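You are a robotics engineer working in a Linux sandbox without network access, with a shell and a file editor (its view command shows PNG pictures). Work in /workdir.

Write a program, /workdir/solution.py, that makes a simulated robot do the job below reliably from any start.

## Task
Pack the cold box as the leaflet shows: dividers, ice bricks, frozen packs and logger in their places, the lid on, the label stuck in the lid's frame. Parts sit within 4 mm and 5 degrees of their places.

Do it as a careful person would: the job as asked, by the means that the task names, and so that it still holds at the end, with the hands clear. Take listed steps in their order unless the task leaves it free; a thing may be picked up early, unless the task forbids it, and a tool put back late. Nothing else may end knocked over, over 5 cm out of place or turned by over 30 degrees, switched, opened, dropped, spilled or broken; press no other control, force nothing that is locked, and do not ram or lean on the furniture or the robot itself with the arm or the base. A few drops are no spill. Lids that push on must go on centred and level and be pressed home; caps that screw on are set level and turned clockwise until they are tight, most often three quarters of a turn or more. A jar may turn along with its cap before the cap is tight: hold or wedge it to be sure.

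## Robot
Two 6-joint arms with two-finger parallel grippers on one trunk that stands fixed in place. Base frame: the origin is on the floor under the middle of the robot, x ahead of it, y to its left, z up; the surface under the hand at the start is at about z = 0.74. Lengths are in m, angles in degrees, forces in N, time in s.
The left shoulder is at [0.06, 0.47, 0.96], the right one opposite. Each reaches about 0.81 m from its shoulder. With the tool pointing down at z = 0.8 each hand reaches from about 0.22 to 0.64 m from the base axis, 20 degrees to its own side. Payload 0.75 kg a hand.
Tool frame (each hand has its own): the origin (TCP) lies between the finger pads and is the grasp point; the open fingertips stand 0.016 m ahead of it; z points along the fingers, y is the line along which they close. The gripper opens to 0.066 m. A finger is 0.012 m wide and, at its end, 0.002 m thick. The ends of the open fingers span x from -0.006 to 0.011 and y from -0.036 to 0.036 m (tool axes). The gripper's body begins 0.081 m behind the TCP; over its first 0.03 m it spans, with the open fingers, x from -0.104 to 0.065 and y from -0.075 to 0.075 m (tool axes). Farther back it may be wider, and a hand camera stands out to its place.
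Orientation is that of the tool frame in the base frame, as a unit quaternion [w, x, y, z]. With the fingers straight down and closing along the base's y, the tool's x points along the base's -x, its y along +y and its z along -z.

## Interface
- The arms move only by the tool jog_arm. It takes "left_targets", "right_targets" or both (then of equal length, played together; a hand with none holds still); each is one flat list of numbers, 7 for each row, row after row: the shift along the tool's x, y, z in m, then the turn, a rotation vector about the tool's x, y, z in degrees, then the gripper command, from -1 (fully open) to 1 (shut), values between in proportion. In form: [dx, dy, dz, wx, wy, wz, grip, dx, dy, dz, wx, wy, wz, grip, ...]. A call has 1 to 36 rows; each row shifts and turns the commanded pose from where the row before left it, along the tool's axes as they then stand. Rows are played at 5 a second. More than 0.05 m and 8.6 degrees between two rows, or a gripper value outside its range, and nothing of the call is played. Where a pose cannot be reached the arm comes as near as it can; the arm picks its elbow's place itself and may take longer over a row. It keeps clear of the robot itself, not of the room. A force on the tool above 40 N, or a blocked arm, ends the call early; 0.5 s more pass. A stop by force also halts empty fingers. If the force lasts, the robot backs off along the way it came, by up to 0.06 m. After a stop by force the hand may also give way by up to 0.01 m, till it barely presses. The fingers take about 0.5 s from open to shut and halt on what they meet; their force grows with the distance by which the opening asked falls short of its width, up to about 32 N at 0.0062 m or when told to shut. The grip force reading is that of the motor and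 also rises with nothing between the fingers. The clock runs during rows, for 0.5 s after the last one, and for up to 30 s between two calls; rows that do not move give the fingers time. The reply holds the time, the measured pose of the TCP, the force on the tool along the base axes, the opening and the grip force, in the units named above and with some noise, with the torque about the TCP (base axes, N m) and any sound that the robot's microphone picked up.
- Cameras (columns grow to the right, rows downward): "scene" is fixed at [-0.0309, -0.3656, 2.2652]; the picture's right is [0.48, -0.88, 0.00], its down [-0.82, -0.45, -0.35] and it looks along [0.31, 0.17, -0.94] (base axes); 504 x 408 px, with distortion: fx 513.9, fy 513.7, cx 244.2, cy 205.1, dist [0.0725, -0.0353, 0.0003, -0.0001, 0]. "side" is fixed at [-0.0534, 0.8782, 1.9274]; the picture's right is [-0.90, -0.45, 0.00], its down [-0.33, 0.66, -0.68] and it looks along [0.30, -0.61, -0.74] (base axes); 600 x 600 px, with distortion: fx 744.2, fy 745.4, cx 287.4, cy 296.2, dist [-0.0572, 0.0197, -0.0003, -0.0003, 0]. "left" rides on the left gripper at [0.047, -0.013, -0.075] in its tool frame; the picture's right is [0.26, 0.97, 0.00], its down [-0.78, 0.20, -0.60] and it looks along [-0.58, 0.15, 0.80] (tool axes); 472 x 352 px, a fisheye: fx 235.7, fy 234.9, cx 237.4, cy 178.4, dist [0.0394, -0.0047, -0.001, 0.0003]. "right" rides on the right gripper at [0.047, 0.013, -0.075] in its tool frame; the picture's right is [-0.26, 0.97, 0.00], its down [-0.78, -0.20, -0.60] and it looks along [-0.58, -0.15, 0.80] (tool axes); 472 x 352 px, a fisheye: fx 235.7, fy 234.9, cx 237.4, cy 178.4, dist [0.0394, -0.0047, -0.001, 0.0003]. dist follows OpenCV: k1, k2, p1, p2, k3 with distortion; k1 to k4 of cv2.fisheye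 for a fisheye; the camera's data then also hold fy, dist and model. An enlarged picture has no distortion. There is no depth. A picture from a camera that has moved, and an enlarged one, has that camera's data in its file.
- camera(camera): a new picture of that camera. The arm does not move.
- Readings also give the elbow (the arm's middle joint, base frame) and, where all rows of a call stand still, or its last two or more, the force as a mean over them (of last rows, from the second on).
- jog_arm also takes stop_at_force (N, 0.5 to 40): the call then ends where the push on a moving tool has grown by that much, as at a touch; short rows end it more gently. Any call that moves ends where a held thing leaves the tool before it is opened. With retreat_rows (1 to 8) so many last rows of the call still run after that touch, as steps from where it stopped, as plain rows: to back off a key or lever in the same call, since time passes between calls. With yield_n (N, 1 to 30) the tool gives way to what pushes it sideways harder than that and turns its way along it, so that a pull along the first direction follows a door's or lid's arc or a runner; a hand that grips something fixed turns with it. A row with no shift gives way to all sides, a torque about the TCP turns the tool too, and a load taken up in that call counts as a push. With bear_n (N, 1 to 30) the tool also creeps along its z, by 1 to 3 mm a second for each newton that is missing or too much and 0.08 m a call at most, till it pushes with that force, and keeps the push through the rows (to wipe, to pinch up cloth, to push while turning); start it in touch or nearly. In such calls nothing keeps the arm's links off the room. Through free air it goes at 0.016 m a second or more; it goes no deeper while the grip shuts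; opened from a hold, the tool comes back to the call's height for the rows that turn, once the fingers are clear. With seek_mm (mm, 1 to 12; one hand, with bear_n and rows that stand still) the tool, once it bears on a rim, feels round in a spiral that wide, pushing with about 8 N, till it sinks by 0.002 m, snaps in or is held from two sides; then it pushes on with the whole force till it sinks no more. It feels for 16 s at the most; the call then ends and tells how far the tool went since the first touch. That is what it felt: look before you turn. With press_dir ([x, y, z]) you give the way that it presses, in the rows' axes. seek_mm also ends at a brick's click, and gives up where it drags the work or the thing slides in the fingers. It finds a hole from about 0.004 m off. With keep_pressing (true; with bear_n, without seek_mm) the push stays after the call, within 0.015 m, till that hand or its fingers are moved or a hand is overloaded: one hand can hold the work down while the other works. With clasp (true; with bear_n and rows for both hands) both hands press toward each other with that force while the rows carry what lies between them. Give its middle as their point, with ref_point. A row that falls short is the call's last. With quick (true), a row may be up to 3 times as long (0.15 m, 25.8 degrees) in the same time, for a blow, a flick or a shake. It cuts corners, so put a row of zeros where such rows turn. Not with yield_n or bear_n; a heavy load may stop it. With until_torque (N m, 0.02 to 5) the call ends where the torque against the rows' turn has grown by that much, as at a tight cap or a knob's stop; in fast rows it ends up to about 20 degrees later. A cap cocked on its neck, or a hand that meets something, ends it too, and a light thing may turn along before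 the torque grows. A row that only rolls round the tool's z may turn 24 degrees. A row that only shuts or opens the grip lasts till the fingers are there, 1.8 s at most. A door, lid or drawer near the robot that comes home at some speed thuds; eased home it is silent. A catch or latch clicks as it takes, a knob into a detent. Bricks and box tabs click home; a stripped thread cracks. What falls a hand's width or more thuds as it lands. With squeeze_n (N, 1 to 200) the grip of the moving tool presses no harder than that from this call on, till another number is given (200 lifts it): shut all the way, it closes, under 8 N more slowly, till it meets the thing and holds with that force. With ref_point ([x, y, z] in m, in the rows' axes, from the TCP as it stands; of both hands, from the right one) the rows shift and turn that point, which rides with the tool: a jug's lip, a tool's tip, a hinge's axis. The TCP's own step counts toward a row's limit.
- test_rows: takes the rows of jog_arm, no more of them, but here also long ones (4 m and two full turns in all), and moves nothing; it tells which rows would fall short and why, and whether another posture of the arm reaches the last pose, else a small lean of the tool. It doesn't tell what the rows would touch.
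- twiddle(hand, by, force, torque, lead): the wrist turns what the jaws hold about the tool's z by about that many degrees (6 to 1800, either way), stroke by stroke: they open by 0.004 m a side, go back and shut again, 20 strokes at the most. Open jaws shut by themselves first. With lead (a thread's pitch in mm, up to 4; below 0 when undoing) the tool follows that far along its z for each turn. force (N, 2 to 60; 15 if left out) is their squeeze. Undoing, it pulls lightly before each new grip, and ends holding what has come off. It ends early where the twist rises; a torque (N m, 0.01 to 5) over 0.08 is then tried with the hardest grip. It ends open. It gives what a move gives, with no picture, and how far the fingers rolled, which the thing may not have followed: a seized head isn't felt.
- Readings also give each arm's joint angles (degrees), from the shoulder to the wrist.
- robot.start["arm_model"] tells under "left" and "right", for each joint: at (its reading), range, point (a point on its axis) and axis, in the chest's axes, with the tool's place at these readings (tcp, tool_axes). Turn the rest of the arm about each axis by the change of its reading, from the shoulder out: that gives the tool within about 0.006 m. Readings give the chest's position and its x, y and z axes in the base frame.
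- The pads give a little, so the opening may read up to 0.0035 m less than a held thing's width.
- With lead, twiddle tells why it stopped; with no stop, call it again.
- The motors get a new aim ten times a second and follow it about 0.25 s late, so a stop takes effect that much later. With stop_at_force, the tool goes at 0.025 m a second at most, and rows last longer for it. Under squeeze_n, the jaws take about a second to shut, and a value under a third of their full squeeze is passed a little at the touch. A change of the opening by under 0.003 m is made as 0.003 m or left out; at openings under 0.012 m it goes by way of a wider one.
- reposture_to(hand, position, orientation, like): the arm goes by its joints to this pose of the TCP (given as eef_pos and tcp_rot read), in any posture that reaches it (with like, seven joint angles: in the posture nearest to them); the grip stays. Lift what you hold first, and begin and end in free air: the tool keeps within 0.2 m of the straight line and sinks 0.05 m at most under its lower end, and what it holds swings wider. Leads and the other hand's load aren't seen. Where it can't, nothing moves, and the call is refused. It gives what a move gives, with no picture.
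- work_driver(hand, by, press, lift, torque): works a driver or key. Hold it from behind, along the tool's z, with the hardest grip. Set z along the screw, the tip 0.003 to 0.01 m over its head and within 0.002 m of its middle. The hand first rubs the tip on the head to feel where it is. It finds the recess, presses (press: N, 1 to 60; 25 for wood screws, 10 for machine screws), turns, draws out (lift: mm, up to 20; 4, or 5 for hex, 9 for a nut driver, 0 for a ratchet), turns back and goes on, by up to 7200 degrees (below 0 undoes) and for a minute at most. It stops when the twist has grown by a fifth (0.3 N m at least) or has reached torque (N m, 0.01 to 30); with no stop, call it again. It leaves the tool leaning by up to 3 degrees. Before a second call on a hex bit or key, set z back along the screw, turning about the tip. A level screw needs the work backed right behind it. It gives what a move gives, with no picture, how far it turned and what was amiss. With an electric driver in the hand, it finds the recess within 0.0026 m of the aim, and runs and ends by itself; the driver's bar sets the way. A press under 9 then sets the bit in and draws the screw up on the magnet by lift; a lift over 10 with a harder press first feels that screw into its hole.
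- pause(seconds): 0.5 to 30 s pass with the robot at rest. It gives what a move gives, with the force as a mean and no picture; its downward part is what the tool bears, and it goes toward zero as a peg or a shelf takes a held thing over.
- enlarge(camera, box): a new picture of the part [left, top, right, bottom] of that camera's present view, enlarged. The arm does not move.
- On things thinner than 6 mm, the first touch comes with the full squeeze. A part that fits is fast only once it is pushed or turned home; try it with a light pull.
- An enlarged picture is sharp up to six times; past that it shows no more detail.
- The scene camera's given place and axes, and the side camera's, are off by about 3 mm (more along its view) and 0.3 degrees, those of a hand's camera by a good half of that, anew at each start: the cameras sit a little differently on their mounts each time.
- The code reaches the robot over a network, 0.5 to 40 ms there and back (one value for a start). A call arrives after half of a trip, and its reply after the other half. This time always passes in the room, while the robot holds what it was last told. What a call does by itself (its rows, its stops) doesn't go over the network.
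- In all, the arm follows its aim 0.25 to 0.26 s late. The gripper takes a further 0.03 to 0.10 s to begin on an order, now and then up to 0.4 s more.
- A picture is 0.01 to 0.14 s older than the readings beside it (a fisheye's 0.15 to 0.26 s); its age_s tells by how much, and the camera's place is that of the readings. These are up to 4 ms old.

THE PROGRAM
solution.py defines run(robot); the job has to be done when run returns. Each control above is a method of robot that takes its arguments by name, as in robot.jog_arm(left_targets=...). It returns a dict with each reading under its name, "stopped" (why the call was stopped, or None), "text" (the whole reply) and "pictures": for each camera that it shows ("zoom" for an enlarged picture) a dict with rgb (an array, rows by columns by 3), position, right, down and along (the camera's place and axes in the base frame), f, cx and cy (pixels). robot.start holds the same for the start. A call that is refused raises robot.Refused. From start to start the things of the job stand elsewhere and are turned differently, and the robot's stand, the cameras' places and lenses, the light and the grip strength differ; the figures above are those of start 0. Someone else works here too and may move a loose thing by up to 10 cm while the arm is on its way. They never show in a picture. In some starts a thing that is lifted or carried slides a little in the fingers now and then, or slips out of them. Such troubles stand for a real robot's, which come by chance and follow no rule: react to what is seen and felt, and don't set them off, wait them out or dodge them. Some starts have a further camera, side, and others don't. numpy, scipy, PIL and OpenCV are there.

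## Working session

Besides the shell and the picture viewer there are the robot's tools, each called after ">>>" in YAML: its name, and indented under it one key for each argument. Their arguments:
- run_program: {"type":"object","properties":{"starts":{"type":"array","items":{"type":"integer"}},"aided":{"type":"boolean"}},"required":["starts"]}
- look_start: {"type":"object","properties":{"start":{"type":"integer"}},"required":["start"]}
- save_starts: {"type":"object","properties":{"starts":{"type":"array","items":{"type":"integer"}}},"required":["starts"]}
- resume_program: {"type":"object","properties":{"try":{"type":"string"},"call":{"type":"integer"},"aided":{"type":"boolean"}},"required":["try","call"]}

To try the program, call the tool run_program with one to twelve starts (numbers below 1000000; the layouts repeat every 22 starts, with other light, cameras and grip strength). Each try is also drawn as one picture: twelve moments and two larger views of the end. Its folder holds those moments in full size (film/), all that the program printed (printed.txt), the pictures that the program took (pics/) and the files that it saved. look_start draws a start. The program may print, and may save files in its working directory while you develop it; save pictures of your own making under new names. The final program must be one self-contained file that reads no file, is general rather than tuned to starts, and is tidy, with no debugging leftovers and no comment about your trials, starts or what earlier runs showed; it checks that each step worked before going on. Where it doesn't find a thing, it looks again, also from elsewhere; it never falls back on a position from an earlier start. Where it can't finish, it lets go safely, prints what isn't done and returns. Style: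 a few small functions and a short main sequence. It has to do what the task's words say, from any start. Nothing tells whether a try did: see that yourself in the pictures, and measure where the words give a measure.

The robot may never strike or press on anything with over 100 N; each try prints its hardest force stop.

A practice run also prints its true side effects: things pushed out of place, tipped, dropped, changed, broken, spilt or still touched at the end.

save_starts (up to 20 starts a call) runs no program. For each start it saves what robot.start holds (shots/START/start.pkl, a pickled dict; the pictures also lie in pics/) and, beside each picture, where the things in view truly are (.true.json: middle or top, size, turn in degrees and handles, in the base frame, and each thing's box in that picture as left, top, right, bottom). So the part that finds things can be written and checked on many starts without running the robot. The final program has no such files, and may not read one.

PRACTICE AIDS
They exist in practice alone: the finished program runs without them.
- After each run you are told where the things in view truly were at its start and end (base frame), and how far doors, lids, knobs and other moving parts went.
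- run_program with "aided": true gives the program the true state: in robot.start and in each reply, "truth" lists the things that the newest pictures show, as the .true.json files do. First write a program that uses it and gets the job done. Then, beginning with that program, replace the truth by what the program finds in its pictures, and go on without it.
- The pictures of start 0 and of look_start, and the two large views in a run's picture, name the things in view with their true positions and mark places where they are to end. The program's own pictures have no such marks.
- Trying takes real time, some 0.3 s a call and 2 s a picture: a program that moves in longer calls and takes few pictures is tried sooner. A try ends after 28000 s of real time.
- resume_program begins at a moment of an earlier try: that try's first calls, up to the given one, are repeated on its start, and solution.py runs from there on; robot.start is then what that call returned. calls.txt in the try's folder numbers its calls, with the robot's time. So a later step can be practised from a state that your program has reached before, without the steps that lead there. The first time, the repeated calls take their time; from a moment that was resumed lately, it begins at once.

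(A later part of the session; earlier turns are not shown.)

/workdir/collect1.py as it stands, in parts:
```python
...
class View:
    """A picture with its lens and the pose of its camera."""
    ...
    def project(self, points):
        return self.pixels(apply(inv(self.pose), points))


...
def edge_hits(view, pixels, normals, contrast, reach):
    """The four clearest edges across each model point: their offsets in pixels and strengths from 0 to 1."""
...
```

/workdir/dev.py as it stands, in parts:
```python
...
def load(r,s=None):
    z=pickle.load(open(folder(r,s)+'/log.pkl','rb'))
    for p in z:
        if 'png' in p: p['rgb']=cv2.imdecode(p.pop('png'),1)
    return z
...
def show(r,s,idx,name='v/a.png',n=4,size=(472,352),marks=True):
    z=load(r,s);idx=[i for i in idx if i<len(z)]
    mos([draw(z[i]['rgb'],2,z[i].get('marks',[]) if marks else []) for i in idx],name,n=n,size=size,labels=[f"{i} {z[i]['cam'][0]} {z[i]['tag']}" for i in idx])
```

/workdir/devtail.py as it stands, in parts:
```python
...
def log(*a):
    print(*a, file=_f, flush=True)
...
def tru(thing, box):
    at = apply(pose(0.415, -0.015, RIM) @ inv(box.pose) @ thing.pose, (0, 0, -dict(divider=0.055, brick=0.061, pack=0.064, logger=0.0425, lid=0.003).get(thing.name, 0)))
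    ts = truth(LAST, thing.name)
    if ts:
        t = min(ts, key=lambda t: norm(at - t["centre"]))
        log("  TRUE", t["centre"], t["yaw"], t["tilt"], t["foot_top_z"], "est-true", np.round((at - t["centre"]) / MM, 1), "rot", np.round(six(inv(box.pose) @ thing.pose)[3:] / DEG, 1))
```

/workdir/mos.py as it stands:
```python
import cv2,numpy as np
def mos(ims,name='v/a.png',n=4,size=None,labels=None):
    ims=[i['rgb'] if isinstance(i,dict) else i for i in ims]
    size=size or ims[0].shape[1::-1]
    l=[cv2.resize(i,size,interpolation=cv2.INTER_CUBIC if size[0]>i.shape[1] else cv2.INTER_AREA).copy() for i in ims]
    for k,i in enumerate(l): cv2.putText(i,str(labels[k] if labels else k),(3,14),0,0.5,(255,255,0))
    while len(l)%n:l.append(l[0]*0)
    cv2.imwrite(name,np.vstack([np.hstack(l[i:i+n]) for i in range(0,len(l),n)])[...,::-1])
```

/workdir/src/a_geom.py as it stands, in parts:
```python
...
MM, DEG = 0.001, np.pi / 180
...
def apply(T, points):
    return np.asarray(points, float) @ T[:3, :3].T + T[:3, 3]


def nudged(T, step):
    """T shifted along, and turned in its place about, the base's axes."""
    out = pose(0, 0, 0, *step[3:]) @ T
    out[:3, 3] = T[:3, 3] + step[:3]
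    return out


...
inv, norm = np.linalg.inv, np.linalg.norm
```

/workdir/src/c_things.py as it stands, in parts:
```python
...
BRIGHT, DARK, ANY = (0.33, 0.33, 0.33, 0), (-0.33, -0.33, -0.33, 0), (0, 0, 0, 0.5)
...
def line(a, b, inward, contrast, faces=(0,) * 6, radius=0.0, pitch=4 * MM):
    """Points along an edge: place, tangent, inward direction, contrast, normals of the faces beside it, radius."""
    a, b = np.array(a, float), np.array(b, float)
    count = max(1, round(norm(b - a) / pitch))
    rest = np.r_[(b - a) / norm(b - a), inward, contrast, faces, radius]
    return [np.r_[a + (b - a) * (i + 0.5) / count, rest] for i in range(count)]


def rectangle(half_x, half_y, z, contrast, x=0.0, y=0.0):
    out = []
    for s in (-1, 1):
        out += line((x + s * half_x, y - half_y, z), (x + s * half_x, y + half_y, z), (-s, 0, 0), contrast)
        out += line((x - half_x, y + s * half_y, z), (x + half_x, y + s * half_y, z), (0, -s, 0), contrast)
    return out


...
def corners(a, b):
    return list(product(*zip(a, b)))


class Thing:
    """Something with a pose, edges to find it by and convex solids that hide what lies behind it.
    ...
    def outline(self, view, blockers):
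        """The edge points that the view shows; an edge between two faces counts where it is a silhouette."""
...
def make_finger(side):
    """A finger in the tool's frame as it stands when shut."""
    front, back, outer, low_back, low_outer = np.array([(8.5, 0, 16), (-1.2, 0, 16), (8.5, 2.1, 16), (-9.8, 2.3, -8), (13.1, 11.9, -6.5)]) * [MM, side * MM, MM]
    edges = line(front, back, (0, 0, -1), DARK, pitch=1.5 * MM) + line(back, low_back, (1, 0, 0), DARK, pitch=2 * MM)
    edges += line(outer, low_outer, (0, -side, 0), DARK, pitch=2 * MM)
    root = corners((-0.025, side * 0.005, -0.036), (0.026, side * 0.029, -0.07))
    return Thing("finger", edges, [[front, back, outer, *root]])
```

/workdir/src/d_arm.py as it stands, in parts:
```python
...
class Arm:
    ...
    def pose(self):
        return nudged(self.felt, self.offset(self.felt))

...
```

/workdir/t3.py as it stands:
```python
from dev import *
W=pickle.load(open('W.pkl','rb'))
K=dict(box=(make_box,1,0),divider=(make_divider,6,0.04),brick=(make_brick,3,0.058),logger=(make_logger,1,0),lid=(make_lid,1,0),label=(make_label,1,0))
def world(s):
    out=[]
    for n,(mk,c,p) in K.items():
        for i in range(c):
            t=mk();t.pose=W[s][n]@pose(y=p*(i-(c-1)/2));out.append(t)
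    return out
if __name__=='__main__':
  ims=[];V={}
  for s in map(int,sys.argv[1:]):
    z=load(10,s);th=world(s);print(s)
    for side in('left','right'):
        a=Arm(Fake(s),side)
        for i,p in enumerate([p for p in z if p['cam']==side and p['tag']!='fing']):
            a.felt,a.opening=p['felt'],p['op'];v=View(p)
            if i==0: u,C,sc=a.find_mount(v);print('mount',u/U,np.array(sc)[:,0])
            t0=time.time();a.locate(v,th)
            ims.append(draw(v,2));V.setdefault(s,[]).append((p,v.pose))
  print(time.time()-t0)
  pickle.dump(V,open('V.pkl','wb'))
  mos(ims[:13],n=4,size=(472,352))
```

>>> run_program:
  starts: [0,9]
  aided: true

```text
start 0: the program ran to its end; ended at 313 s after 197 calls; force stops 0; side effects: none; picture: runs/011_start0/film.png
truly, at the start (base frame, m): card divider middle [0.36, -0.284, 0.799], turned -84.0 degrees; card divider middle [0.364, -0.324, 0.799], turned -84.0 degrees; card divider middle [0.368, -0.364, 0.799], turned -84.0 degrees; card divider middle [0.373, -0.403, 0.799], turned -84.0 degrees; card divider middle [0.377, -0.443, 0.799], turned -84.0 degrees; card divider middle [0.381, -0.483, 0.799], turned -84.0 degrees; ice brick middle [0.571, 0.321, 0.805], turned -86.0 degrees; ice brick middle [0.575, 0.263, 0.805], turned -86.0 degrees; ice brick middle [0.579, 0.205, 0.805], turned -86.0 degrees; frozen portion pack middle [0.345, 0.434, 0.808], turned -69.0 degrees; frozen portion pack middle [0.364, 0.373, 0.808], turned -69.0 degrees; frozen portion pack middle [0.383, 0.311, 0.808], turned -69.0 degrees; frozen portion pack middle [0.402, 0.25, 0.808], turned -69.0 degrees; temperature logger middle [0.597, -0.278, 0.782], turned -83.0 degrees; cold box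 lid middle [0.655, -0.019, 0.765], turned -86.0 degrees; shipping label middle [0.566, -0.388, 0.815], turned -84.0 degrees
truly, at the end (base frame, m): card divider middle [0.412, -0.088, 0.818], turned -90.0 degrees; card divider middle [0.412, -0.011, 0.818], turned -90.0 degrees; card divider middle [0.411, 0.019, 0.818], turned -90.0 degrees; card divider middle [0.412, -0.049, 0.818], turned -90.0 degrees; card divider middle [0.376, -0.439, 0.799], turned -84.0 degrees; card divider middle [0.38, -0.479, 0.799], turned -84.0 degrees; ice brick middle [0.571, 0.32, 0.805], turned -86.0 degrees; ice brick middle [0.41, 0.111, 0.824], turned -90.0 degrees; ice brick middle [0.408, 0.006, 0.824], turned -90.0 degrees; frozen portion pack middle [0.413, 0.044, 0.827], turned -85.0 degrees; frozen portion pack middle [0.364, 0.372, 0.808], turned -70.0 degrees; frozen portion pack middle [0.384, 0.311, 0.808], turned -70.0 degrees; frozen portion pack middle [0.408, -0.03, 0.827], turned -88.0 degrees; temperature logger middle [0.597, -0.278, 0.782], turned -83.0 degrees; cold box lid middle [0.655, -0.019, 0.765], turned -86.0 degrees; shipping label middle [0.566, -0.388, 0.815], turned -84.0 degrees

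start 9: the program ran to its end; ended at 315 s after 200 calls; force stops 1, the hardest at 45 N; side effects: none; picture: runs/011_start9/film.png
truly, at the start (base frame, m): card divider middle [0.364, -0.231, 0.799], turned -94.0 degrees; card divider middle [0.361, -0.27, 0.799], turned -94.0 degrees; card divider middle [0.358, -0.31, 0.799], turned -94.0 degrees; card divider middle [0.355, -0.35, 0.799], turned -94.0 degrees; card divider middle [0.353, -0.39, 0.799], turned -94.0 degrees; card divider middle [0.35, -0.43, 0.799], turned -94.0 degrees; ice brick middle [0.608, 0.327, 0.805], turned -105.0 degrees; ice brick middle [0.593, 0.271, 0.805], turned -105.0 degrees; ice brick middle [0.579, 0.214, 0.805], turned -105.0 degrees; frozen portion pack middle [0.354, 0.426, 0.808], turned -80.0 degrees; frozen portion pack middle [0.362, 0.362, 0.808], turned -80.0 degrees; frozen portion pack middle [0.369, 0.299, 0.808], turned -80.0 degrees; frozen portion pack middle [0.376, 0.235, 0.808], turned -80.0 degrees; temperature logger middle [0.544, -0.303, 0.782], turned -92.0 degrees; cold box lid middle [0.651, -0.015, 0.765], turned -90.0 degrees; shipping label middle [0.554, -0.413, 0.815], turned -125.0 degrees
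truly, at the end (base frame, m): card divider middle [0.409, -0.087, 0.818], turned -90.0 degrees; card divider middle [0.409, -0.01, 0.818], turned -90.0 degrees; card divider middle [0.411, 0.019, 0.818], turned -90.0 degrees; card divider middle [0.41, -0.049, 0.818], turned -90.0 degrees; card divider middle [0.353, -0.386, 0.799], turned -94.0 degrees; card divider middle [0.35, -0.426, 0.799], turned -94.0 degrees; ice brick middle [0.608, 0.327, 0.805], turned -104.0 degrees; ice brick middle [0.411, 0.111, 0.824], turned -90.0 degrees; ice brick middle [0.408, 0.006, 0.824], turned -90.0 degrees; frozen portion pack middle [0.41, 0.048, 0.827], turned -86.0 degrees; frozen portion pack middle [0.362, 0.362, 0.808], turned -80.0 degrees; frozen portion pack middle [0.369, 0.298, 0.808], turned -80.0 degrees; frozen portion pack middle [0.407, -0.029, 0.827], turned -88.0 degrees; temperature logger middle [0.544, -0.303, 0.782], turned -92.0 degrees; cold box lid middle [0.651, -0.015, 0.765], turned -90.0 degrees; shipping label middle [0.554, -0.413, 0.815], turned -125.0 degrees
```

```bash
cd /workdir && sed -i 's/0.415, -0.015/0.411, -0.014/' devtail.py exps/ins1.py && cat > lg.sh <<'EOF'
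#!/bin/bash
# lg.sh run start from to : compact log
f=$(printf "runs/%03d_start%s/log.txt" $1 $2)
sed -n "/$3/,/$4/p" $f | sed -E 's/\[ +/[/g; s/ +/ /g; s/ \]/]/g; s/ sd \[[^]]*\]//; s/ off \[[^]]*\]//; s/-0\.([] ])/0\1/g; s/([0-9])\.([] ])/\1\2/g' | cut -c1-${5:-130} | sed -z 's/\n pic/ #/g'
EOF
chmod +x lg.sh; ./lg.sh 11 9 "## divider 0.003" "## divider 0.033"; ./lg.sh 11 9 "## brick 0.018" "zzz"
```

```text
## divider 0.003
 mv l 64.9 [0.406 0.242 1.076] miss [-0.9 1 1.5 -0.6 0 -0.3] F [4.4 -1.1 2.3] 0.066
 mv r 68.5 [0.317 -0.263 0.906] miss [2.4 -1 2.7 0.4 -0.3 -0.1] F [1 0.7 4.8] 0.066
 loc r [-1.9 -0.3 0 -0.4 0.4 -0.1] [-1.4 0.1 0 0.2 0.1 -0.4] li0.73/11 di0.75/58 di0.70/79 di0.65/85 di0.63/117 di0.79/137 lo0.89/ # 18
 TRUE [0.361, -0.27, 0.799] -94.0 0 [0.744, 0.854] est-true [11.2 -0.9 0] rot [0.2 0.1 -4.4]
 mv r 71.1 [0.359 -0.265 0.852] miss [1.7 0 2.3 0.4 -0.2 -0.4] F [-5 -5.7 2.8] 0.0279
 grip r 0.0028 31.8
 in hand [-2.815 -1.451 -3.038 -0.722 0.585 0.146]
 mv r 74.6 [0.361 -0.265 0.923] miss [-0.1 -1.4 -0.3 0.1 0.2 -0.1] F [-0.8 -0.2 -6.9] 0.0028
 mv r 79.0 [0.407 -0.009 1.022] miss [3 -2.3 0.1 0 -0.3 -0.4] F [1.9 2.3 4.4] 0.0028
 loc r [3.1 0.4 -1.1 -0.6 0.4 0.1] [-0.2 -0.2 1.5 -0.2 0.1 -0.2] bo0.91/253 li0.82/100 di0.68/60 br0.92/49 br0.74/28 br0.97/30 lo1 # 19
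 TRUE [0.416, -0.015, 0.966] -90.0 1 [0.91, 1.022] est-true [5.5 0.1 2.4] rot [-0.6 0.1 -0.5]
 loc l [1.3 1.4 -1.9 0.1 0.3 0.2] [0.5 -0.1 -1.8 0 -0.4 0] bo0.75/363 li0.73/267 di0.61/134 di0.74/43 br0.96/22 # 20
 TRUE [0.416, -0.015, 0.966] -90.0 1 [0.91, 1.022] est-true [6.3 -0.1 0.5] rot [-0.7 -0.3 -0.5]
 in hand [-2.447 -0.361 -3.359 -0.191 0.366 -0.173]
 mv r 81.7 [0.403 -0.006 1.019] miss [-0.8 0.1 -0.5 -0.3 -0.2 0.2] F [0.9 1.9 3] 0.0028
 mv r 83.8 [0.403 -0.006 1.017] miss [-0.2 0.2 -1.9 -0.1 0.2 0] F [2.4 4.7 4.1] 0.0028
 mv r 86.0 [0.405 -0.006 1.021] miss [1.1 -0.3 1.2 0.1 -0.1 -0.2] F [1.1 2.3 5.5] 0.0028
 mv r 88.1 [0.403 -0.006 1.019] miss [-0.4 0.1 -0.1 0.2 -0.4 0] F [2.3 1.7 5] 0.0028
 loc r [1.5 0.4 0.3 -0.3 0.3 0] [-0.1 -0.1 1.1 0.1 0.5 0.2] bo0.92/271 li0.81/98 di0.62/55 br0.80/48 br0.63/26 br0.97/33 lo1.00/24 # 21
 TRUE [0.409, -0.012, 0.965] -90.0 1 [0.909, 1.021] est-true [5.8 0.3 1.4] rot [0.3 0.1 0.1]
 mv r 90.1 [0.403 -0.006 0.998] miss [-0.2 -0.1 0 -0.2 0.4 0.2] F [0.4 2.9 4.4] 0.0028
 loc l [0.8 0.5 -1.8 0.3 0.2 0] [-1.1 -0.1 -2 0 -0.3 0] bo0.76/330 li0.73/268 di0.59/123 br0.96/22 # 22
 TRUE [0.408, -0.012, 0.943] -90.0 1 [0.888, 0.999] est-true [5.6 -0.4 0] rot [-0.2 0.1 0.2]
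 mv r 92.4 [0.404 -0.006 0.963] miss [0.4 -0.2 -0.3 -0.2 0.4 0.3] F [1 2.7 3.9] 0.0028
 loc l [0.9 1.1 -2.2 0 0.3 0.1] [0.3 0 -1 0 1 0] bo0.79/336 li0.74/272 di0.29/37 di0.22/28 di0.17/21 di0.50/96 br0.96/22 la0.83/59 # 23
 TRUE [0.409, -0.013, 0.908] -90.0 1 [0.852, 0.963] est-true [5.3 0.5 0.7] rot [-0.2 1.5 0.3]
 mv r 95.5 [0.404 -0.006 0.892] miss [0.9 -0.4 0.2 -0.1 0.5 0.5] F [0.9 2.4 4.3] 0.0028
 loc l [1.3 1.8 -2.3 -0.1 0.3 0] [1.1 0 0.6 0 2.5 0] bo0.69/419 li0.66/243 di0.37/48 di0.40/51 di0.45/58 di0.45/19 di0.46/71 di0.4 # 24
 TRUE [0.409, -0.013, 0.837] -90.0 0 [0.782, 0.892] est-true [5.2 0.5 2.7] rot [-0.1 3 0.5]
 grip r 0.0118 0.1
 [0.1602, -0.2651, 1.164]
right joints allow a turn about the tool's z of: [80.0, -260.0]
chest position: [-0.0001, 0.0001, 0.96]
chest axes: [[1.0, 0.0, 0.0001], [0.0, 1.0, 0.0], [-0.0001, 0.0, 1.0]]
 mv r 98.9 [0.404 -0.01 0.967] miss [-0.4 -1.6 -3 -0.6 0.5 -0.5] F [-0.4 -1.4 -5] 0.0118
 loc l [0.7 1 -2 0 0.3 0.2] [0 0.1 -2.3 -0.1 0.3 0.2] bo0.75/467 li0.74/273 di0.31/40 di0.12/15 di0.22/28 di0.70/83 di0.71/84 br0. # 25
 TRUE [0.41, -0.013, 0.818] -90.0 0 [0.763, 0.873] est-true [4.7 1 -0.3] rot [-0.1 0.3 0.2]
## divider 0.033
## brick 0.018
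 mv r 177.0 [0.407 -0.264 1.071] miss [1.3 -4.6 -4.2 0.6 0.6 -0.1] F [-10 0.6 -3.5] 0.0657
 mv l 181.8 [0.518 0.236 0.904] miss [-1.6 2 -5.6 -0.2 1.1 0.3] F [-2.3 0.7 1] 0.066
 loc l [-0.6 1 -2.2 0.1 0.4 0.1] [0.7 0.8 -1.6 -1.3 -0.1 -0.2] li0.80/236 br0.99/87 br0.48/49 br0.84/47 # 42
 TRUE [0.579, 0.214, 0.805] -105.0 0 [0.744, 0.866] est-true [3.9 -0.3 -1.6] rot [-1.3 0 -14.7]
 mv l 184.3 [0.565 0.22 0.853] miss [-3.3 -2.5 -5.6 -0.3 0.7 -0.1] F [-8.3 2.8 3.5] 0.0459
 grip l 0.0217 32.6
 in hand [1.011 0.796 6.056 0.511 -0.538 0.022]
 mv l 187.8 [0.562 0.224 0.905] miss [-5 2.6 -17.3 0.3 2.5 0.4] F [1.5 -0.7 -10.1] 0.0217
 mv l 192.3 [0.397 0.009 1.011] miss [-1.8 0.7 -11.6 0.9 1.1 0.1] F [1.1 -1.1 0] 0.0217
 loc l [-0.1 -0.9 2.2 -0.3 0.3 0.2] [0.7 0 1.7 0.6 -0.2 1] bo0.81/167 li0.87/66 di0.62/18 di0.54/27 di0.58/15 br0.57/50 br0.91/61 # 43
 TRUE [0.409, 0.006, 0.964] -90.0 2 [0.902, 1.026] est-true [3.9 -2.1 2.4] rot [1.3 1.1 1.3]
 loc r [-0.3 -0.2 1.1 -0.1 -0.3 0.1] [0.2 0.1 -1.2 0 0.5 0] bo0.78/293 li0.83/327 di0.64/76 di0.44/52 di0.66/79 di0.65/77 br0.82/1 # 44
 TRUE [0.409, 0.006, 0.964] -90.0 2 [0.902, 1.026] est-true [3.4 -1.9 1.3] rot [1.3 1.6 1.3]
 in hand [1.899 0.15 6.636 0.597 -0.221 0.994]
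 mv l 195.1 [0.395 0.009 1.007] miss [-3.3 0.1 -12.5 0.8 1.3 -0.2] F [-0.6 1.2 0.7] 0.0217
 mv l 197.5 [0.398 0.009 1.019] miss [0.3 0.3 -0.4 0.1 -0.2 0.3] F [0.3 2.9 -0.2] 0.0217
 loc l [2.4 -1 0.6 -0.1 0.3 0.3] [0.1 0.3 1 -0.1 -0.3 0.2] bo0.81/158 li0.75/70 di0.55/11 di0.55/16 di0.60/9 br0.44/36 br0.87/62 p # 45
 TRUE [0.413, 0.005, 0.97] -91.0 2 [0.906, 1.033] est-true [5 -1.6 1.5] rot [0.1 -0.3 0.6]
 mv l 199.4 [0.398 0.009 0.998] miss [0.5 0.8 -0.4 0.4 -0.1 0.1] F [2 -3.9 0.7] 0.0217
 loc r [2.1 0 0.9 -0.1 -0.1 0.1] [-0.8 0.1 2.3 0 -1 0] bo0.81/292 li0.80/317 di0.65/77 di0.45/53 di0.66/78 di0.66/78 br0.87/110 br # 46
 TRUE [0.41, 0.005, 0.948] -91.0 2 [0.885, 1.012] est-true [5.9 -0.8 4.9] rot [0.4 -1.1 0.1]
 mv l 201.8 [0.402 0.009 0.983] miss [4.4 0.7 19.2 -0.2 -2.2 -0.3] F [0.3 -2.5 13.4] 0.0217
 loc r [1.3 -0.5 0.6 0.1 0 0] [-0.3 0.1 -1.6 0 3.2 0] bo0.80/274 li0.79/313 di0.64/76 di0.82/97 di0.66/78 br0.87/109 br0.49/33 # 47
 TRUE [0.413, 0.005, 0.934] -92.0 0 [0.872, 0.995] est-true [4.6 -1.4 0] rot [-0.2 1 -0.3]
 mv l 205.4 [0.401 0.011 0.902] miss [3.5 2.8 5.5 -0.4 -0.8 0.5] F [1.7 -1.6 1.4] 0.0217
 loc r [2.1 -0.2 -0.1 0.1 0 0] [-0.6 0 0.7 0 5 0] bo0.72/369 li0.84/333 di0.64/76 di0.80/95 di0.65/77 br0.78/47 br0.46/36 br0.30/1 # 48
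 TRUE [0.41, 0.006, 0.855] -90.0 3 [0.79, 0.919] est-true [3.3 -0.5 1.1] rot [-0.4 4.1 0.5]
 grip l 0.0298 0.0
t joints allow a turn about the tool's z of: [270.0, -70.0]
chest position: [-0.0001, 0.0001, 0.96]
chest axes: [[1.0, 0.0, 0.0], [0.0, 1.0, 0.0], [0.0, 0.0, 1.0]]
stops so far: 1, the hardest at 45 N
 mv l 208.6 [0.403 0.012 0.977] miss [2.2 0.8 6.8 -0.4 -1 0.4] F [0.8 -0.7 -5.7] 0.0298
 loc r [1.8 -0.2 0 0.1 0 0] [0.9 0.1 0.3 0 0.5 -0.3] bo0.81/444 li0.85/335 di0.64/76 di0.67/80 di0.65/77 br0.89/39 br0.46/36 br0.2 # 49
 TRUE [0.408, 0.006, 0.824] -90.0 0 [0.763, 0.885] est-true [7.4 -2.9 2.3] rot [0 0.5 -0.3]
## brick 0.124
 mv r 210.2 [0.409 -0.264 1.07] miss [3.4 -5.1 -4.7 1 0.4 -0.5] F [10.7 -0.2 0.7] 0.0657
 mv l 214.5 [0.547 0.287 0.926] miss [1 -0.2 6.9 -1 -0.1 -0.1] F [0.9 0.7 4.4] 0.0657
 loc l [-1 0.1 -0.6 0.4 -0.4 -0.1] [0.6 -0.3 -0.5 1.3 0.1 -0.2] li0.73/254 br1.00/86 br0.57/59 # 50
 TRUE [0.593, 0.271, 0.805] -105.0 0 [0.744, 0.866] est-true [4.5 0.5 -0.5] rot [1.3 -0.1 -14.7]
 mv l 217.3 [0.585 0.275 0.867] miss [0.1 -1.9 5.8 -1.1 -0.3 0.1] F [-9.1 3.8 2.6] 0.0456
 grip l 0.0217 31.5
 in hand [-0.984 1.617 -5.989 1.096 0.62 -0.179]
 mv l 220.8 [0.585 0.275 0.932] miss [-1 0.6 -5.6 -0.5 1.1 0.6] F [0.8 -1.6 -10.1] 0.0217
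 mv l 225.1 [0.405 0.116 1.042] miss [1.2 1 4.7 -0.3 -0.2 0.3] F [0.6 0.6 0.7] 0.0217
 loc l [1.5 -0.9 0.7 0.1 0.4 0] [-0.1 0.6 -1.3 0.5 1.3 0.4] bo0.78/169 li0.81/196 br0.81/64 br0.78/98 pa0.41/15 pa0.38/14 # 51
 TRUE [0.411, 0.111, 0.977] -90.0 0 [0.916, 1.038] est-true [5.3 -1.2 1.6] rot [-0.1 1.8 0.7]
 loc r [-2.2 0.5 -1.4 -0.2 0.6 0.3] [-0.1 0.1 -1.6 0 -0.8 0] bo0.81/417 li0.82/323 di0.66/78 di0.66/79 di0.66/78 br0.89/39 br0.84/ # 52
 TRUE [0.411, 0.111, 0.977] -90.0 0 [0.916, 1.038] est-true [6 -1.1 0] rot [0 1 0.7]
 in hand [-1.198 0.77 -8.881 0.488 1.127 0.353]
 mv l 228.0 [0.404 0.115 1.04] miss [0.4 0.7 3.5 -0.3 -0.3 0.1] F [-0.8 1.2 0.2] 0.0217
 mv l 230.1 [0.404 0.114 1.038] miss [0.7 0 1 0.2 0 0.1] F [0.6 -0.7 0.6] 0.0217
 loc l [1.3 -0.5 0.7 0 0.3 0] [0 0.4 0.8 -0.2 0.3 -0.3] bo0.80/174 li0.80/184 di0.58/11 br0.81/64 br0.79/100 pa0.59/22 pa0.31/11 # 53
 TRUE [0.41, 0.11, 0.972] -90.0 1 [0.91, 1.034] est-true [5.7 -0.5 0.9] rot [0 0.3 -0.2]
 mv l 232.1 [0.405 0.114 1.017] miss [1.9 0.9 1.4 0 0.1 0.4] F [0.5 -0.7 0.9] 0.0217
 loc r [-2.3 0.5 -1.3 -0.1 0.5 0.2] [-0.8 0.1 -1.4 0 -0.5 0] bo0.79/375 li0.83/330 di0.66/78 di0.71/85 di0.65/77 br0.89/39 br0.96/ # 54
 TRUE [0.411, 0.111, 0.952] -90.0 1 [0.889, 1.014] est-true [5.5 -0.9 -1] rot [0.1 -0.4 0.4]
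 mv l 234.6 [0.405 0.114 0.982] miss [1.2 0.1 1.1 0.1 0.1 0.4] F [-0.2 -1.1 0] 0.0217
 loc r [-2 0.6 -1 -0.1 0.5 0.2] [-1.4 0.1 -1.3 0 -1 0] bo0.80/376 li0.80/317 di0.66/78 di0.70/83 di0.66/78 br0.89/39 br0.96/121 br # 55
 TRUE [0.411, 0.11, 0.916] -90.0 1 [0.854, 0.979] est-true [4.8 -0.6 -0.2] rot [0.1 -0.9 0.4]
 mv l 237.4 [0.404 0.114 0.928] miss [0.1 0 1.7 0 0.1 0.3] F [0.6 -0.9 1.7] 0.0217
 loc r [-1.9 0.7 -1 -0.1 0.4 0.2] [-1.7 0 -2.9 0 -1.6 0] bo0.77/365 li0.82/324 di0.66/78 di0.71/84 di0.67/80 br0.25/11 br0.88/67 b # 56
 TRUE [0.41, 0.11, 0.862] -90.0 1 [0.8, 0.925] est-true [5.1 -1 -2.2] rot [0 -1.6 0.3]
 grip l 0.0295 0.1
t joints allow a turn about the tool's z of: [260.0, -80.0]
chest position: [-0.0001, 0.0001, 0.96]
chest axes: [[1.0, 0.0, 0.0], [0.0, 1.0, 0.0], [0.0, 0.0, 1.0]]
stops so far: 1, the hardest at 45 N
 mv l 240.6 [0.408 0.113 0.976] miss [2.4 -0.8 6.5 0 -0.4 0.4] F [0.8 -2.9 -4.1] 0.0295
 loc r [-1.9 0.3 -0.9 0 0.4 0.2] [0.7 0.2 -0.9 0.1 0 0] bo0.82/454 li0.81/318 di0.66/78 di0.68/81 di0.66/78 br0.23/10 br1.00/59 br # 57
 TRUE [0.411, 0.111, 0.824] -90.0 0 [0.763, 0.885] est-true [4.7 -1.7 1.1] rot [0.1 0 0]
## pack -0.016
 mv r 242.2 [0.408 -0.265 1.074] miss [2 -6 -0.6 1 0.1 -0.6] F [-5.1 -2.1 -4.5] 0.0657
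 mv l 245.2 [0.319 0.232 0.921] miss [2.7 0.8 9.4 -0.8 -0.8 0.3] F [0 -0.4 4.2] 0.0657
 loc l [1.2 -1.2 -0.3 0.8 0.6 0.2] [0 0.1 0 0 0 0] bo1.00/12 li0.91/32 di0.44/17 br0.84/76 pa0.56/24 pa0.46/41 pa0.54/34 pa0.43/10 # 58
 TRUE [0.376, 0.235, 0.808] -80.0 90 [0.744, 0.872] est-true [0 0.1 0] rot [0 0 10]
 mv l 248.0 [0.364 0.238 0.87] miss [2 -1.6 9.5 -0.9 -0.6 0.1] F [-4.4 4.7 3.7] 0.0536
 grip l 0.0232 32.1
 in hand [-2.194 1.837 -9.62 1.131 0.448 -0.089]
 mv l 251.4 [0.365 0.239 0.945] miss [0.8 0.2 5.3 -0.5 -0.1 0.5] F [-0.3 -0.4 -9.6] 0.0236
 mv l 255.8 [0.405 -0.027 1.048] miss [2.6 -1.3 9.3 -0.3 -0.5 0.1] F [4.4 -8.3 2.3] 0.0236
 loc l [1.5 -1.6 -0.7 -0.1 0.1 0] [0 0 0 0 0 0] bo0.88/140 li0.87/58 br0.34/10 br0.96/95 pa0.22/9 lo0.75/9 # 59
 TRUE [0.416, -0.031, 0.986] 74.0 93 [0.92, 1.052] est-true [3.1 -2.9 -0.6] rot [-0.8 -0.8 0]
 loc r [1.5 0.6 0.8 -0.2 -0.5 0] [0.2 0 0 0 0 0] bo0.80/259 li0.83/327 di0.64/76 di0.83/99 di0.66/79 br0.25/11 br0.69/46 pa0.43/56 # 60
 TRUE [0.416, -0.031, 0.986] 74.0 93 [0.92, 1.052] est-true [3.2 -2.9 -0.6] rot [-0.8 -0.7 0]
 in hand [-2.001 -0.011 -9.618 -0.001 0.499 0.003]
 mv l 258.6 [0.405 -0.027 1.031] miss [2.1 -2.1 -4.7 0.7 0 0] F [9.2 -21.4 1.7] 0.0236
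 mv l 260.8 [0.402 -0.026 1.038] miss [0 -0.7 2.7 -0.3 0 -0.1] F [7.6 -19.9 2.3] 0.0236
 mv l 262.9 [0.403 -0.024 1.04] miss [0.7 1 4.7 -0.3 -0.1 0.4] F [4.4 -12.2 0.6] 0.0236
 mv l 264.9 [0.402 -0.026 1.03] miss [-0.2 -0.5 -5.3 0.6 -0.1 -0.2] F [8.8 -21.7 0.5] 0.0236
 loc l [1.1 -0.4 -0.1 -0.1 0.1 0.1] [0 0 0 0 0 0] bo0.89/163 li0.84/51 br0.38/11 br1.00/86 lo0.72/18 # 61
 TRUE [0.412, -0.028, 0.969] 86.0 95 [0.904, 1.034] est-true [3 -2.1 0] rot [0.6 -0.1 -0.1]
 mv l 266.6 [0.401 -0.026 1.015] miss [-1.3 -0.6 -0.9 0.1 0.2 0] F [9 -19.6 0.9] 0.0236
 loc r [1.5 0.9 1.2 -0.1 -0.5 0] [0.2 0 0 0 -0.2 0] bo0.83/228 li0.84/329 di0.65/77 di0.82/98 di0.66/78 br0.77/54 pa0.58/77 # 62
 TRUE [0.411, -0.029, 0.953] 90.0 94 [0.888, 1.018] est-true [2.9 -2.6 0.1] rot [0.1 0.1 0]
 mv l 269.0 [0.403 -0.026 0.984] miss [0.9 -0.3 3.4 -0.7 -0.2 0.2] F [2.6 -7.8 2.8] 0.0232
 loc r [1.6 0.5 1 0 -0.5 0] [0.2 0 -0.3 0 0.2 0] bo0.84/230 li0.82/321 di0.71/85 di0.65/77 br0.81/56 pa0.65/66 pa0.45/19 pa0.55/27 # 63
 TRUE [0.411, -0.03, 0.922] 140.0 93 [0.853, 0.991] est-true [5.1 -2.1 0.2] rot [-0.7 -0.1 0.2]
 mv l 272.6 [0.401 -0.025 0.902] miss [-1.1 0.5 5 -1.4 -0.2 0] F [1.4 -1 1] 0.0232
 loc r [1.5 0.4 1 0 -0.4 0] [-0.1 0 0.1 0 0 0] bo0.67/354 li0.78/307 di0.51/61 di0.66/79 br0.62/37 br0.85/76 pa0.73/45 pa0.43/22 p # 64
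 TRUE [0.41, -0.031, 0.84] 143.0 92 [0.772, 0.908] est-true [4.1 -0.9 0.5] rot [-1.4 -0.2 0]
 grip l 0.0381 0.1
nts allow a turn about the tool's z of: [260.0, -80.0]
chest position: [-0.0001, -0.0, 0.96]
chest axes: [[1.0, 0.0, 0.0], [0.0, 1.0, 0.0001], [0.0, -0.0001, 1.0]]
stops so far: 1, the hardest at 45 N
 mv l 276.0 [0.401 -0.022 0.976] miss [-0.2 1.7 5.7 -0.4 -0.2 0.3] F [0.9 -0.6 -4.7] 0.0384
 loc r [1.3 0.4 1 0 -0.4 0] [0 0 0.1 0 0 0] bo0.77/412 li0.80/313 di0.61/73 di0.67/80 br1.00/60 br0.85/76 pa1.00/56 pa0.29/15 pa0. # 65
 TRUE [0.407, -0.029, 0.827] -88.0 90 [0.763, 0.891] est-true [8 -2 2.1] rot [0 0 0]
## pack 0.056
 mv r 277.6 [0.41 -0.265 1.077] miss [3.5 -6 2.2 0.8 -0.7 -0.3] F [4.3 0.2 1.7] 0.0657
 mv l 283.2 [0.308 0.427 0.932] miss [-1 1.8 11 -1.9 -0.4 -0.1] F [1.3 0.4 4.7] 0.066
 loc l [0.2 0.1 0.5 -0.1 -0.2 0.1] [0 0.1 0 0 0 0] li0.97/38 pa0.57/21 pa0.64/14 pa0.40/16 # 66
 TRUE [0.354, 0.426, 0.808] -80.0 90 [0.744, 0.872] est-true [0 0.1 0] rot [0 0 10]
 mv l 285.9 [0.343 0.43 0.871] miss [-0.6 -1.8 11 -2.1 -0.6 -0.1] F [-5.6 1.2 2.5] 0.0539
 grip l 0.0232 32.0
 in hand [0.95 1.664 -10.932 2.234 0.122 0.106]
 mv l 289.4 [0.339 0.428 0.947] miss [-3.3 -1.1 6 -1.9 0.4 -0.4] F [1 -1.9 -8.1] 0.0232
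 mv l 294.7 [0.401 0.048 1.049] miss [-1.5 1.7 9.1 -0.7 -0.1 -0.3] F [5.3 -9.7 2.1] 0.0232
 loc l [1 0 -0.4 -0.1 0.1 0.1] [0 0 0 0 0 0] bo0.82/184 li0.88/144 di0.39/12 di0.63/26 di0.56/19 br0.73/22 br0.75/85 pa0.54/21 pa0 # 67
 TRUE [0.409, 0.045, 0.986] 80.0 94 [0.921, 1.052] est-true [5.2 -3.1 -0.5] rot [-0.7 0.1 -0.3]
 loc r [-1.3 0.4 -2 0 0.6 0.2] [0 0 0 0 -0.1 0] bo0.79/338 li0.83/328 di0.65/77 di0.67/80 br0.23/9 br1.00/60 br0.50/38 pa0.95/53 p # 68
 TRUE [0.409, 0.045, 0.986] 80.0 94 [0.921, 1.052] est-true [5.3 -3.1 -0.5] rot [-0.7 0 -0.3]
 in hand [0.993 0.004 -10.93 0 0.055 -0.006]
 mv l 297.4 [0.401 0.048 1.043] miss [-1.5 1.2 5.8 -0.6 -0.1 -0.2] F [4.4 -8.4 1.3] 0.0232
 mv l 299.4 [0.404 0.047 1.035] miss [0.9 0.2 -2 -0.2 0.1 0.1] F [4.2 -8 -0.1] 0.0232
 mv l 301.5 [0.402 0.047 1.044] miss [-0.4 0.2 6.9 -0.1 0.1 -0.1] F [2 -3.8 1.6] 0.0232
 mv l 303.5 [0.403 0.046 1.035] miss [-0.2 -0.4 -2.3 0 0.1 0.3] F [2.9 -5 2.7] 0.0232
 loc l [0.8 0.3 -0.1 -0.1 0 0.1] [0 0 0 0 0 0] bo0.84/195 li0.87/129 di0.33/11 di0.61/28 di0.57/21 br0.71/24 br0.71/77 pa0.37/15 p # 69
 TRUE [0.41, 0.043, 0.973] 82.0 95 [0.907, 1.038] est-true [4.8 -2.2 -1] rot [0 0 0.2]
 mv l 305.3 [0.403 0.047 1.016] miss [0.1 0.7 -1.3 0.2 -0.4 -0.1] F [1.4 -1.3 1.9] 0.0232
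 loc r [-1.6 0.6 -2 0 0.6 0.2] [0 0 0.3 0 -0.1 0] bo0.80/322 li0.81/320 di0.65/77 di0.66/79 br0.23/9 br1.00/11 br0.61/46 pa0.96/54 # 70
 TRUE [0.411, 0.044, 0.954] 79.0 95 [0.887, 1.02] est-true [4.7 -2.1 -1] rot [0.2 -0.5 -0.1]
 mv l 307.7 [0.403 0.048 0.977] miss [0.1 1.5 -4.6 0.8 -0.3 -0.1] F [-0.9 2.1 0.7] 0.0232
 loc r [-1.6 0.5 -2 0 0.6 0.2] [0 0 0.1 0 0.1 0] bo0.82/323 li0.85/333 di0.65/77 di0.62/74 br0.93/37 br0.79/60 pa0.98/55 pa0.61/59 # 71
 TRUE [0.411, 0.045, 0.915] 81.0 96 [0.849, 0.981] est-true [4.3 -1.6 -0.5] rot [0.8 -0.2 -0.1]
 mv l 311.1 [0.401 0.048 0.893] miss [-1.8 1.6 -4.1 0.3 0 -0.2] F [0.1 -2.8 1.8] 0.0232
 loc r [-1.4 0.2 -1.9 0.1 0.6 0.2] [0.1 0 0.4 0 0 0] bo0.75/394 li0.86/338 di0.63/75 di0.71/85 br0.90/36 br0.59/26 br0.86/75 pa0.9 # 72
 TRUE [0.409, 0.045, 0.831] 83.0 95 [0.765, 0.897] est-true [4.2 -2.1 -0.7] rot [0.3 0.1 -0.2]
 grip l 0.0384 0.1
t joints allow a turn about the tool's z of: [250.0, -90.0]
chest position: [-0.0001, 0.0001, 0.96]
chest axes: [[1.0, 0.0, 0.0], [0.0, 1.0, 0.0], [0.0, 0.0, 1.0]]
stops so far: 1, the hardest at 45 N
 mv l 314.6 [0.404 0.051 0.968] miss [2.1 1.2 -2.1 0.4 -0.4 0.2] F [1.3 -0.2 -4.5] 0.0384
 loc r [-1.5 0.4 -1.8 0.1 0.6 0.2] [0 0 0.2 0 0 0] bo0.82/430 li0.87/341 di0.65/77 di0.69/82 br0.93/37 br0.98/45 br0.82/71 pa0.95/ # 73
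 TRUE [0.41, 0.048, 0.827] -86.0 90 [0.763, 0.891] est-true [5 -7 2.2] rot [0 0 0]
```

```bash
cd /workdir && grep -n -B9 -A3 STOP runs/011_start9/log.txt | grep -v "pic\|loc" | cut -c1-250; grep -h "grip . " runs/011_start0/log.txt | tr '\n' ' '; python -c "
from dev import *
show(11,9,[19,20,24,43,44,48,59,60,63,68,71,73])"
```

```text
142-  TRUE [0.409, 0.018, 0.967] -90.0 0 [0.912, 1.022] est-true [ 5.4  1.4 -0.6] rot [ 0.1 -0.2 -0. ]
143- mv r 127.2 [0.401 0.026 0.999] miss [-0.   1.6  4.4  0.  -0.9  0.1] F [-0.7  2.4  6.8] 0.0028
146-  TRUE [0.41, 0.018, 0.95] -90.0 1 [0.894, 1.007] est-true [3.6 1.4 1. ] rot [-0.   0.2  0.1]
147- mv r 129.7 [0.398 0.031 0.995] miss [-2.8  7.  35.5  1.4 -3.4  1.5] F [-5.3  3.3 24.8] 0.0037
150-  TRUE [0.408, 0.022, 0.947] -90.0 5 [0.888, 1.007] est-true [ 4.   4.3 -0.9] rot [ 1.4 -3.4  1.5]
151:STOP right stopped in row 10 (right hand): the force on the tool passed its limit at 45 N (the readings are from after the stop); the commanded pose is now the measured one [   5.417  -14.443 -105.592   -2.845    6.683   -2.571]
154-  TRUE [0.407, 0.023, 0.946] -90.0 6 [0.884, 1.007] est-true [ 3.5  5.3 -0.1] rot [ 2.4 -3.6  1.9]
 grip r 0.0028 31.9  grip r 0.0118 0.1  grip r 0.0028 31.7  grip r 0.0118 0.0  grip r 0.0028 31.7  grip r 0.0118 0.0  grip r 0.0028 31.8  grip r 0.0118 0.1  grip l 0.0223 31.9  grip l 0.0295 0.0  grip l 0.0217 31.5  grip l 0.0298 0.1  grip l 0.0239 32.1  grip l 0.0375 0.0  grip l 0.0245 31.8  grip l 0.0384 0.0 
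```

View /workdir/v/a.png

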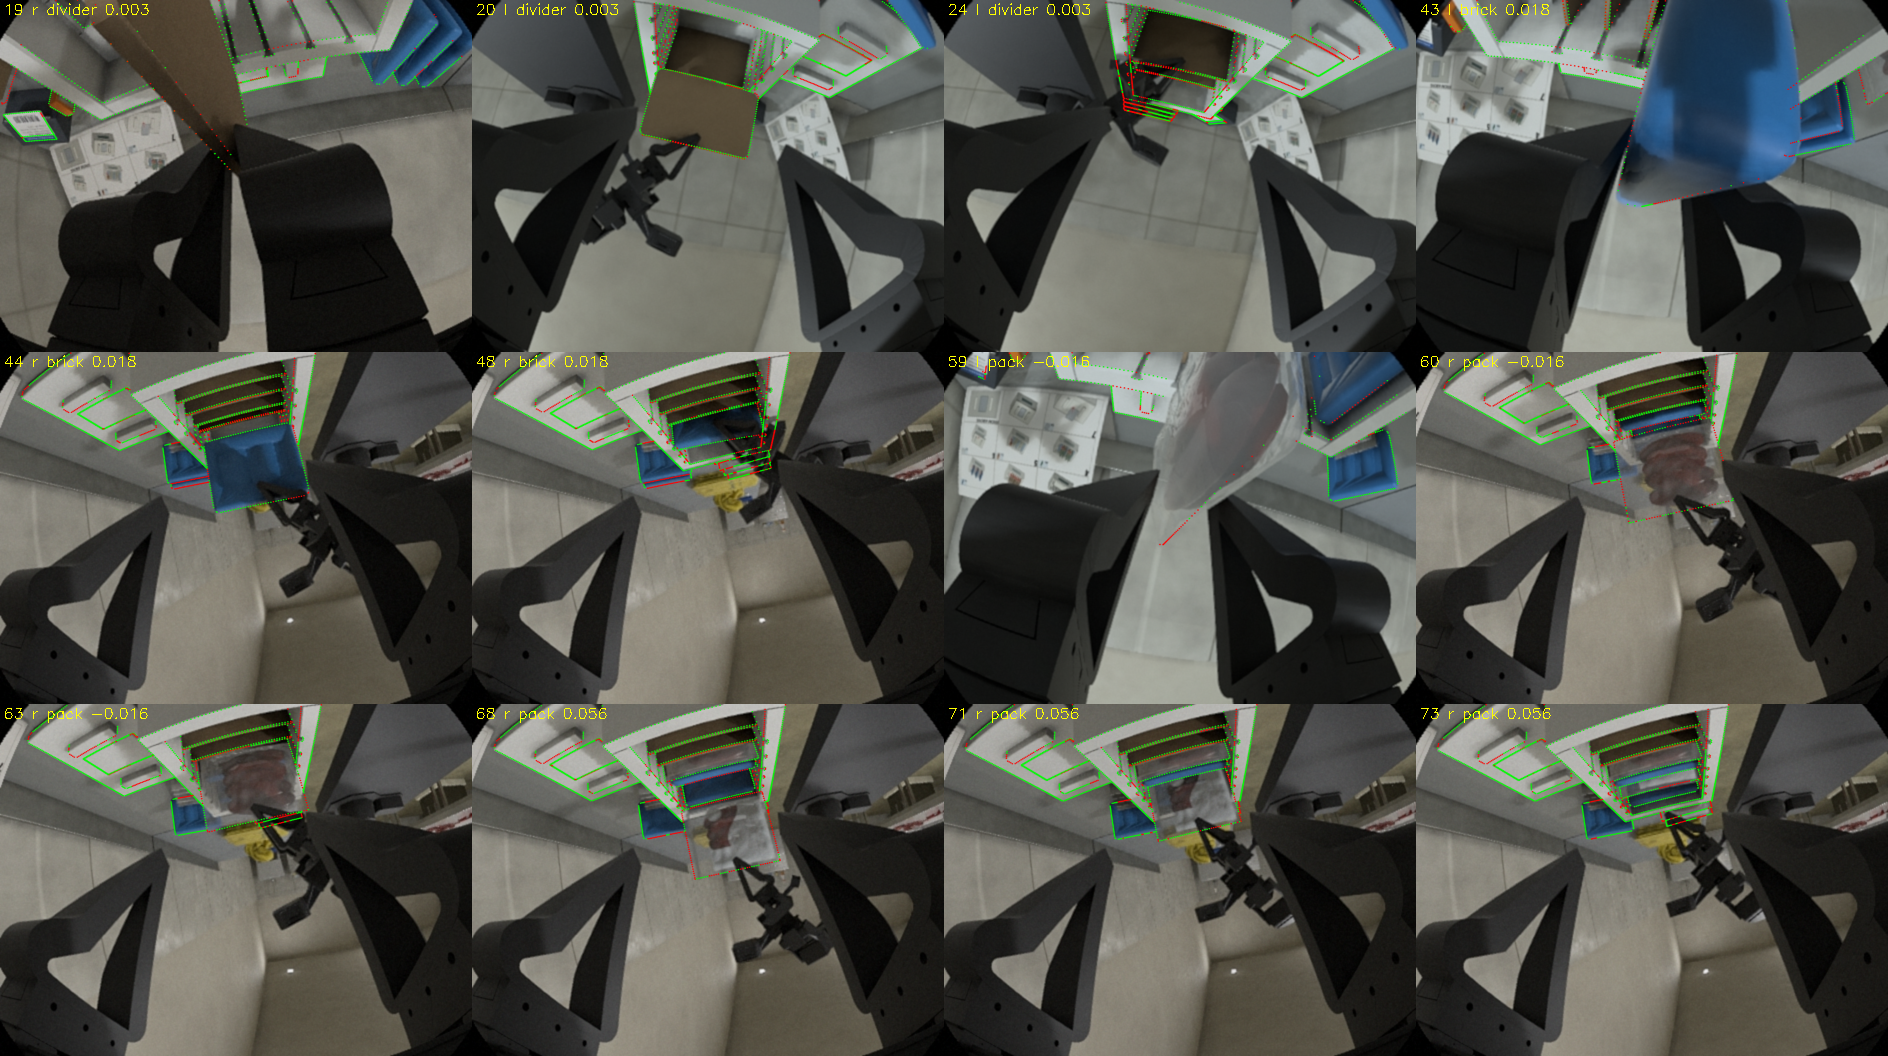

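```bash
cd /workdir && python t3.py 0 2 3 4 5 6 7 9 > /dev/null; cat > ba.py <<'EOF'
from dev import *
from scipy.spatial import cKDTree
def ba(make,g,views,prior,iters=4,reach=4):
    """views: list of (View, thing pose, spread6)"""
    names=list(g);x=np.array([g[k] for k in names],float);x0=x.copy();n=len(x)
    pr=np.array([prior.get(k,3.) for k in names])
    mv=[np.zeros(6) for _ in views];P0=[v.pose.copy() for v,_,_ in views]
    for it in range(iters):
        mk=lambda x:make(**{k:v*MM for k,v in zip(names,x)})
        th=mk(x);dE=[(mk(x+1e-4*e).edges[:,:3]-th.edges[:,:3])/1e-4 for e in np.eye(n)]
        tree=cKDTree(th.edges[:,:9]*np.r_[1,1,1,[.01]*6]);A=np.diag(1/pr**2);b=-(x-x0)/pr**2;back=[];rs=[]
        for (v,T,sp),m,p0 in zip(views,mv,P0):
            th.pose=T;v.pose=nudged(p0,m*U);e=th.outline(v,[th]+getattr(v,'block',[]));i=tree.query(e[:,:9]*np.r_[1,1,1,[.01]*6])[1]
            pr_=lambda P:v.project(apply(T,P))
            p=pr_(e[:,:3]);t=pr_(e[:,:3]+e[:,3:6]*1e-4)-p;w=pr_(e[:,:3]+e[:,6:9]*1e-4)-p
            nn=t[:,::-1]*[1,-1]/norm(t,axis=1)[:,None];nn*=np.sign((nn*w).sum(1))[:,None]
            o,s=edge_hits(v,p,nn,e[:,9:13],reach);wd=reach/3 if it<iters-2 else 0.8
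            sc=s*np.exp(-.5*(o/wd)**2);k=sc.argmax(1);r=o[np.arange(len(o)),k];wt=sc.max(1)/(sc.max(1)+.3)*2
            Jg=np.array([((pr_(e[:,:3]+d[i]*.01)-p)*nn).sum(1)/.01 for d in dE]).T
            Jc=[]
            for d in np.eye(6): v.pose=nudged(p0,(m+.01*d)*U);Jc.append(((pr_(e[:,:3])-p)*nn).sum(1)/.01)
            v.pose=nudged(p0,m*U);Jc=np.array(Jc).T;C=inv(Jc.T*wt@Jc+np.diag(1/np.array(sp)**2.));Bm=Jg.T*wt@Jc;bc=Jc.T*wt@r-m/np.array(sp)**2
            A+=Jg.T*wt@Jg-Bm@C@Bm.T;b+=Jg.T*wt@r-Bm@C@bc;back.append((C,Bm,bc));rs.append(r[wt>.8]);v.marks=[(p,wt>.8)]
        dx=np.linalg.solve(A,b);x+=dx
        for m,(C,Bm,bc) in zip(mv,back): m+=C@(bc-Bm.T@dx)
    print('rms',np.concatenate(rs).std(),' '.join(f'{k}={v:.1f}({s:.1f})' for k,v,s in zip(names,x,np.sqrt(np.diag(inv(A))))))
    return dict(zip(names,x)),mv
def fingers(v,p):
    out=[]
    for s in(1,-1):
        f=make_finger(s);f.pose=v.pose@inv(View(p).pose)@p['felt']@pose(y=s*p['op']/2);out.append(f)
    return out
EOF
cat > t1.py <<'EOF'
from ba import *
W=pickle.load(open('W.pkl','rb'));V=pickle.load(open('V.pkl','rb'))
def mk(ox,oy,ix,iy,ch,g0,g1,g2,g3,g4,g5,gw,mw,ge,sh,py,phx,phy,md):
    floor=-0.14
    edges = rectangle(ox, oy, 0, ANY) + rectangle(ix, iy, -ch, DARK)
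    edges += rectangle(phx, phy, sh, DARK, y=py)
    solids = [corners((-0.099, -0.158, -0.162), (0.099, 0.158, floor)), corners((-0.099, -0.137, floor), (0.099, -0.101, sh))]
    wall = [(0, floor), (0, -ch), (ch, 0), (0.021, 0), (0.021, floor)]
    for s in (-1, 1):
        solids.append([(s * (ix + out), y, z) for out, z in wall for y in (-0.158, 0.158)])
        solids.append([(x, s * (iy + out), z) for out, z in wall for x in (-0.099, 0.099)])
        for y in (g0,g1,g2,g3,g4,g5):
            edges += line((s * ge, y - 0.004, 0), (s * ge, y + 0.004, 0), (-s, 0, 0), DARK)
            for t in (-1, 1):
                edges += line((s * 0.081, y + t * mw, 0), (s * 0.084, y + t * mw, 0), (0, -t, 0), DARK)
                edges += line((s * ix, y + t * gw, -0.01), (s * ix, y + t * gw, floor + 0.01), (0, -t, 0), DARK, pitch=0.01)
    return Thing("box", edges, solids)
views=[]
for s in W:
    views.append((View([p for p in load(10,s) if p['tag']=='box'][0]),W[s]['box'],[4,4,5,.3,.3,.3]))
    for p,P in V[s]:
        if p['tag']=='cal': v=View(p);v.pose=P;v.block=fingers(v,p);views.append((v,W[s]['box'],[9,9,9,2,2,2]))
g=dict(ox=100,oy=159,ix=78,iy=137,ch=3,g0=109,g1=71,g2=33,g3=3,g4=-35,g5=-73,gw=2.5,mw=5,ge=84,sh=-65,py=-119,phx=25,phy=11,md=4)
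g={k:v+.0137 for k,v in g.items()}
x,mv=ba(mk,g,views,{},5)
print(np.array(mv).reshape(-1,7,6).mean(0))
z=[p for p in load(10,3) if p['tag']=='fing']
mos([z[2]['rgb'][20:120,100:340],z[3]['rgb'][120:400,0:240],z[0]['rgb'][290:390,100:340],z[2]['rgb'][130:330,60:260]],n=2,size=(720,400))
EOF
python t1.py
```

```text
rms 0.3396267003687665 ox=99.9(0.1) oy=159.0(0.2) ix=78.0(0.1) iy=137.1(0.2) ch=4.1(0.0) g0=108.7(0.2) g1=70.8(0.1) g2=32.9(0.1) g3=3.0(0.0) g4=-34.9(0.1) g5=-72.8(0.1) gw=2.2(0.0) mw=4.6(0.0) ge=83.5(0.1) sh=-62.7(0.1) py=-118.4(0.2) phx=24.2(0.1) phy=10.2(0.0) md=4.0(3.0)
[[ 0.37 -0.69 -0.85  0.05  0.03 -0.  ]
 [-0.27  0.26 -0.49 -0.11 -0.11 -0.  ]
 [-1.25  0.77 -1.33 -0.14 -0.37 -0.12]
 [-4.12  2.42 -2.69 -0.23 -0.95 -0.47]
 [-0.66  0.26 -1.44 -0.23 -0.37  0.13]
 [-0.62  0.69 -0.22 -0.2  -0.11 -0.02]
 [-2.51  0.33 -2.41 -0.13 -0.73  0.  ]]
```

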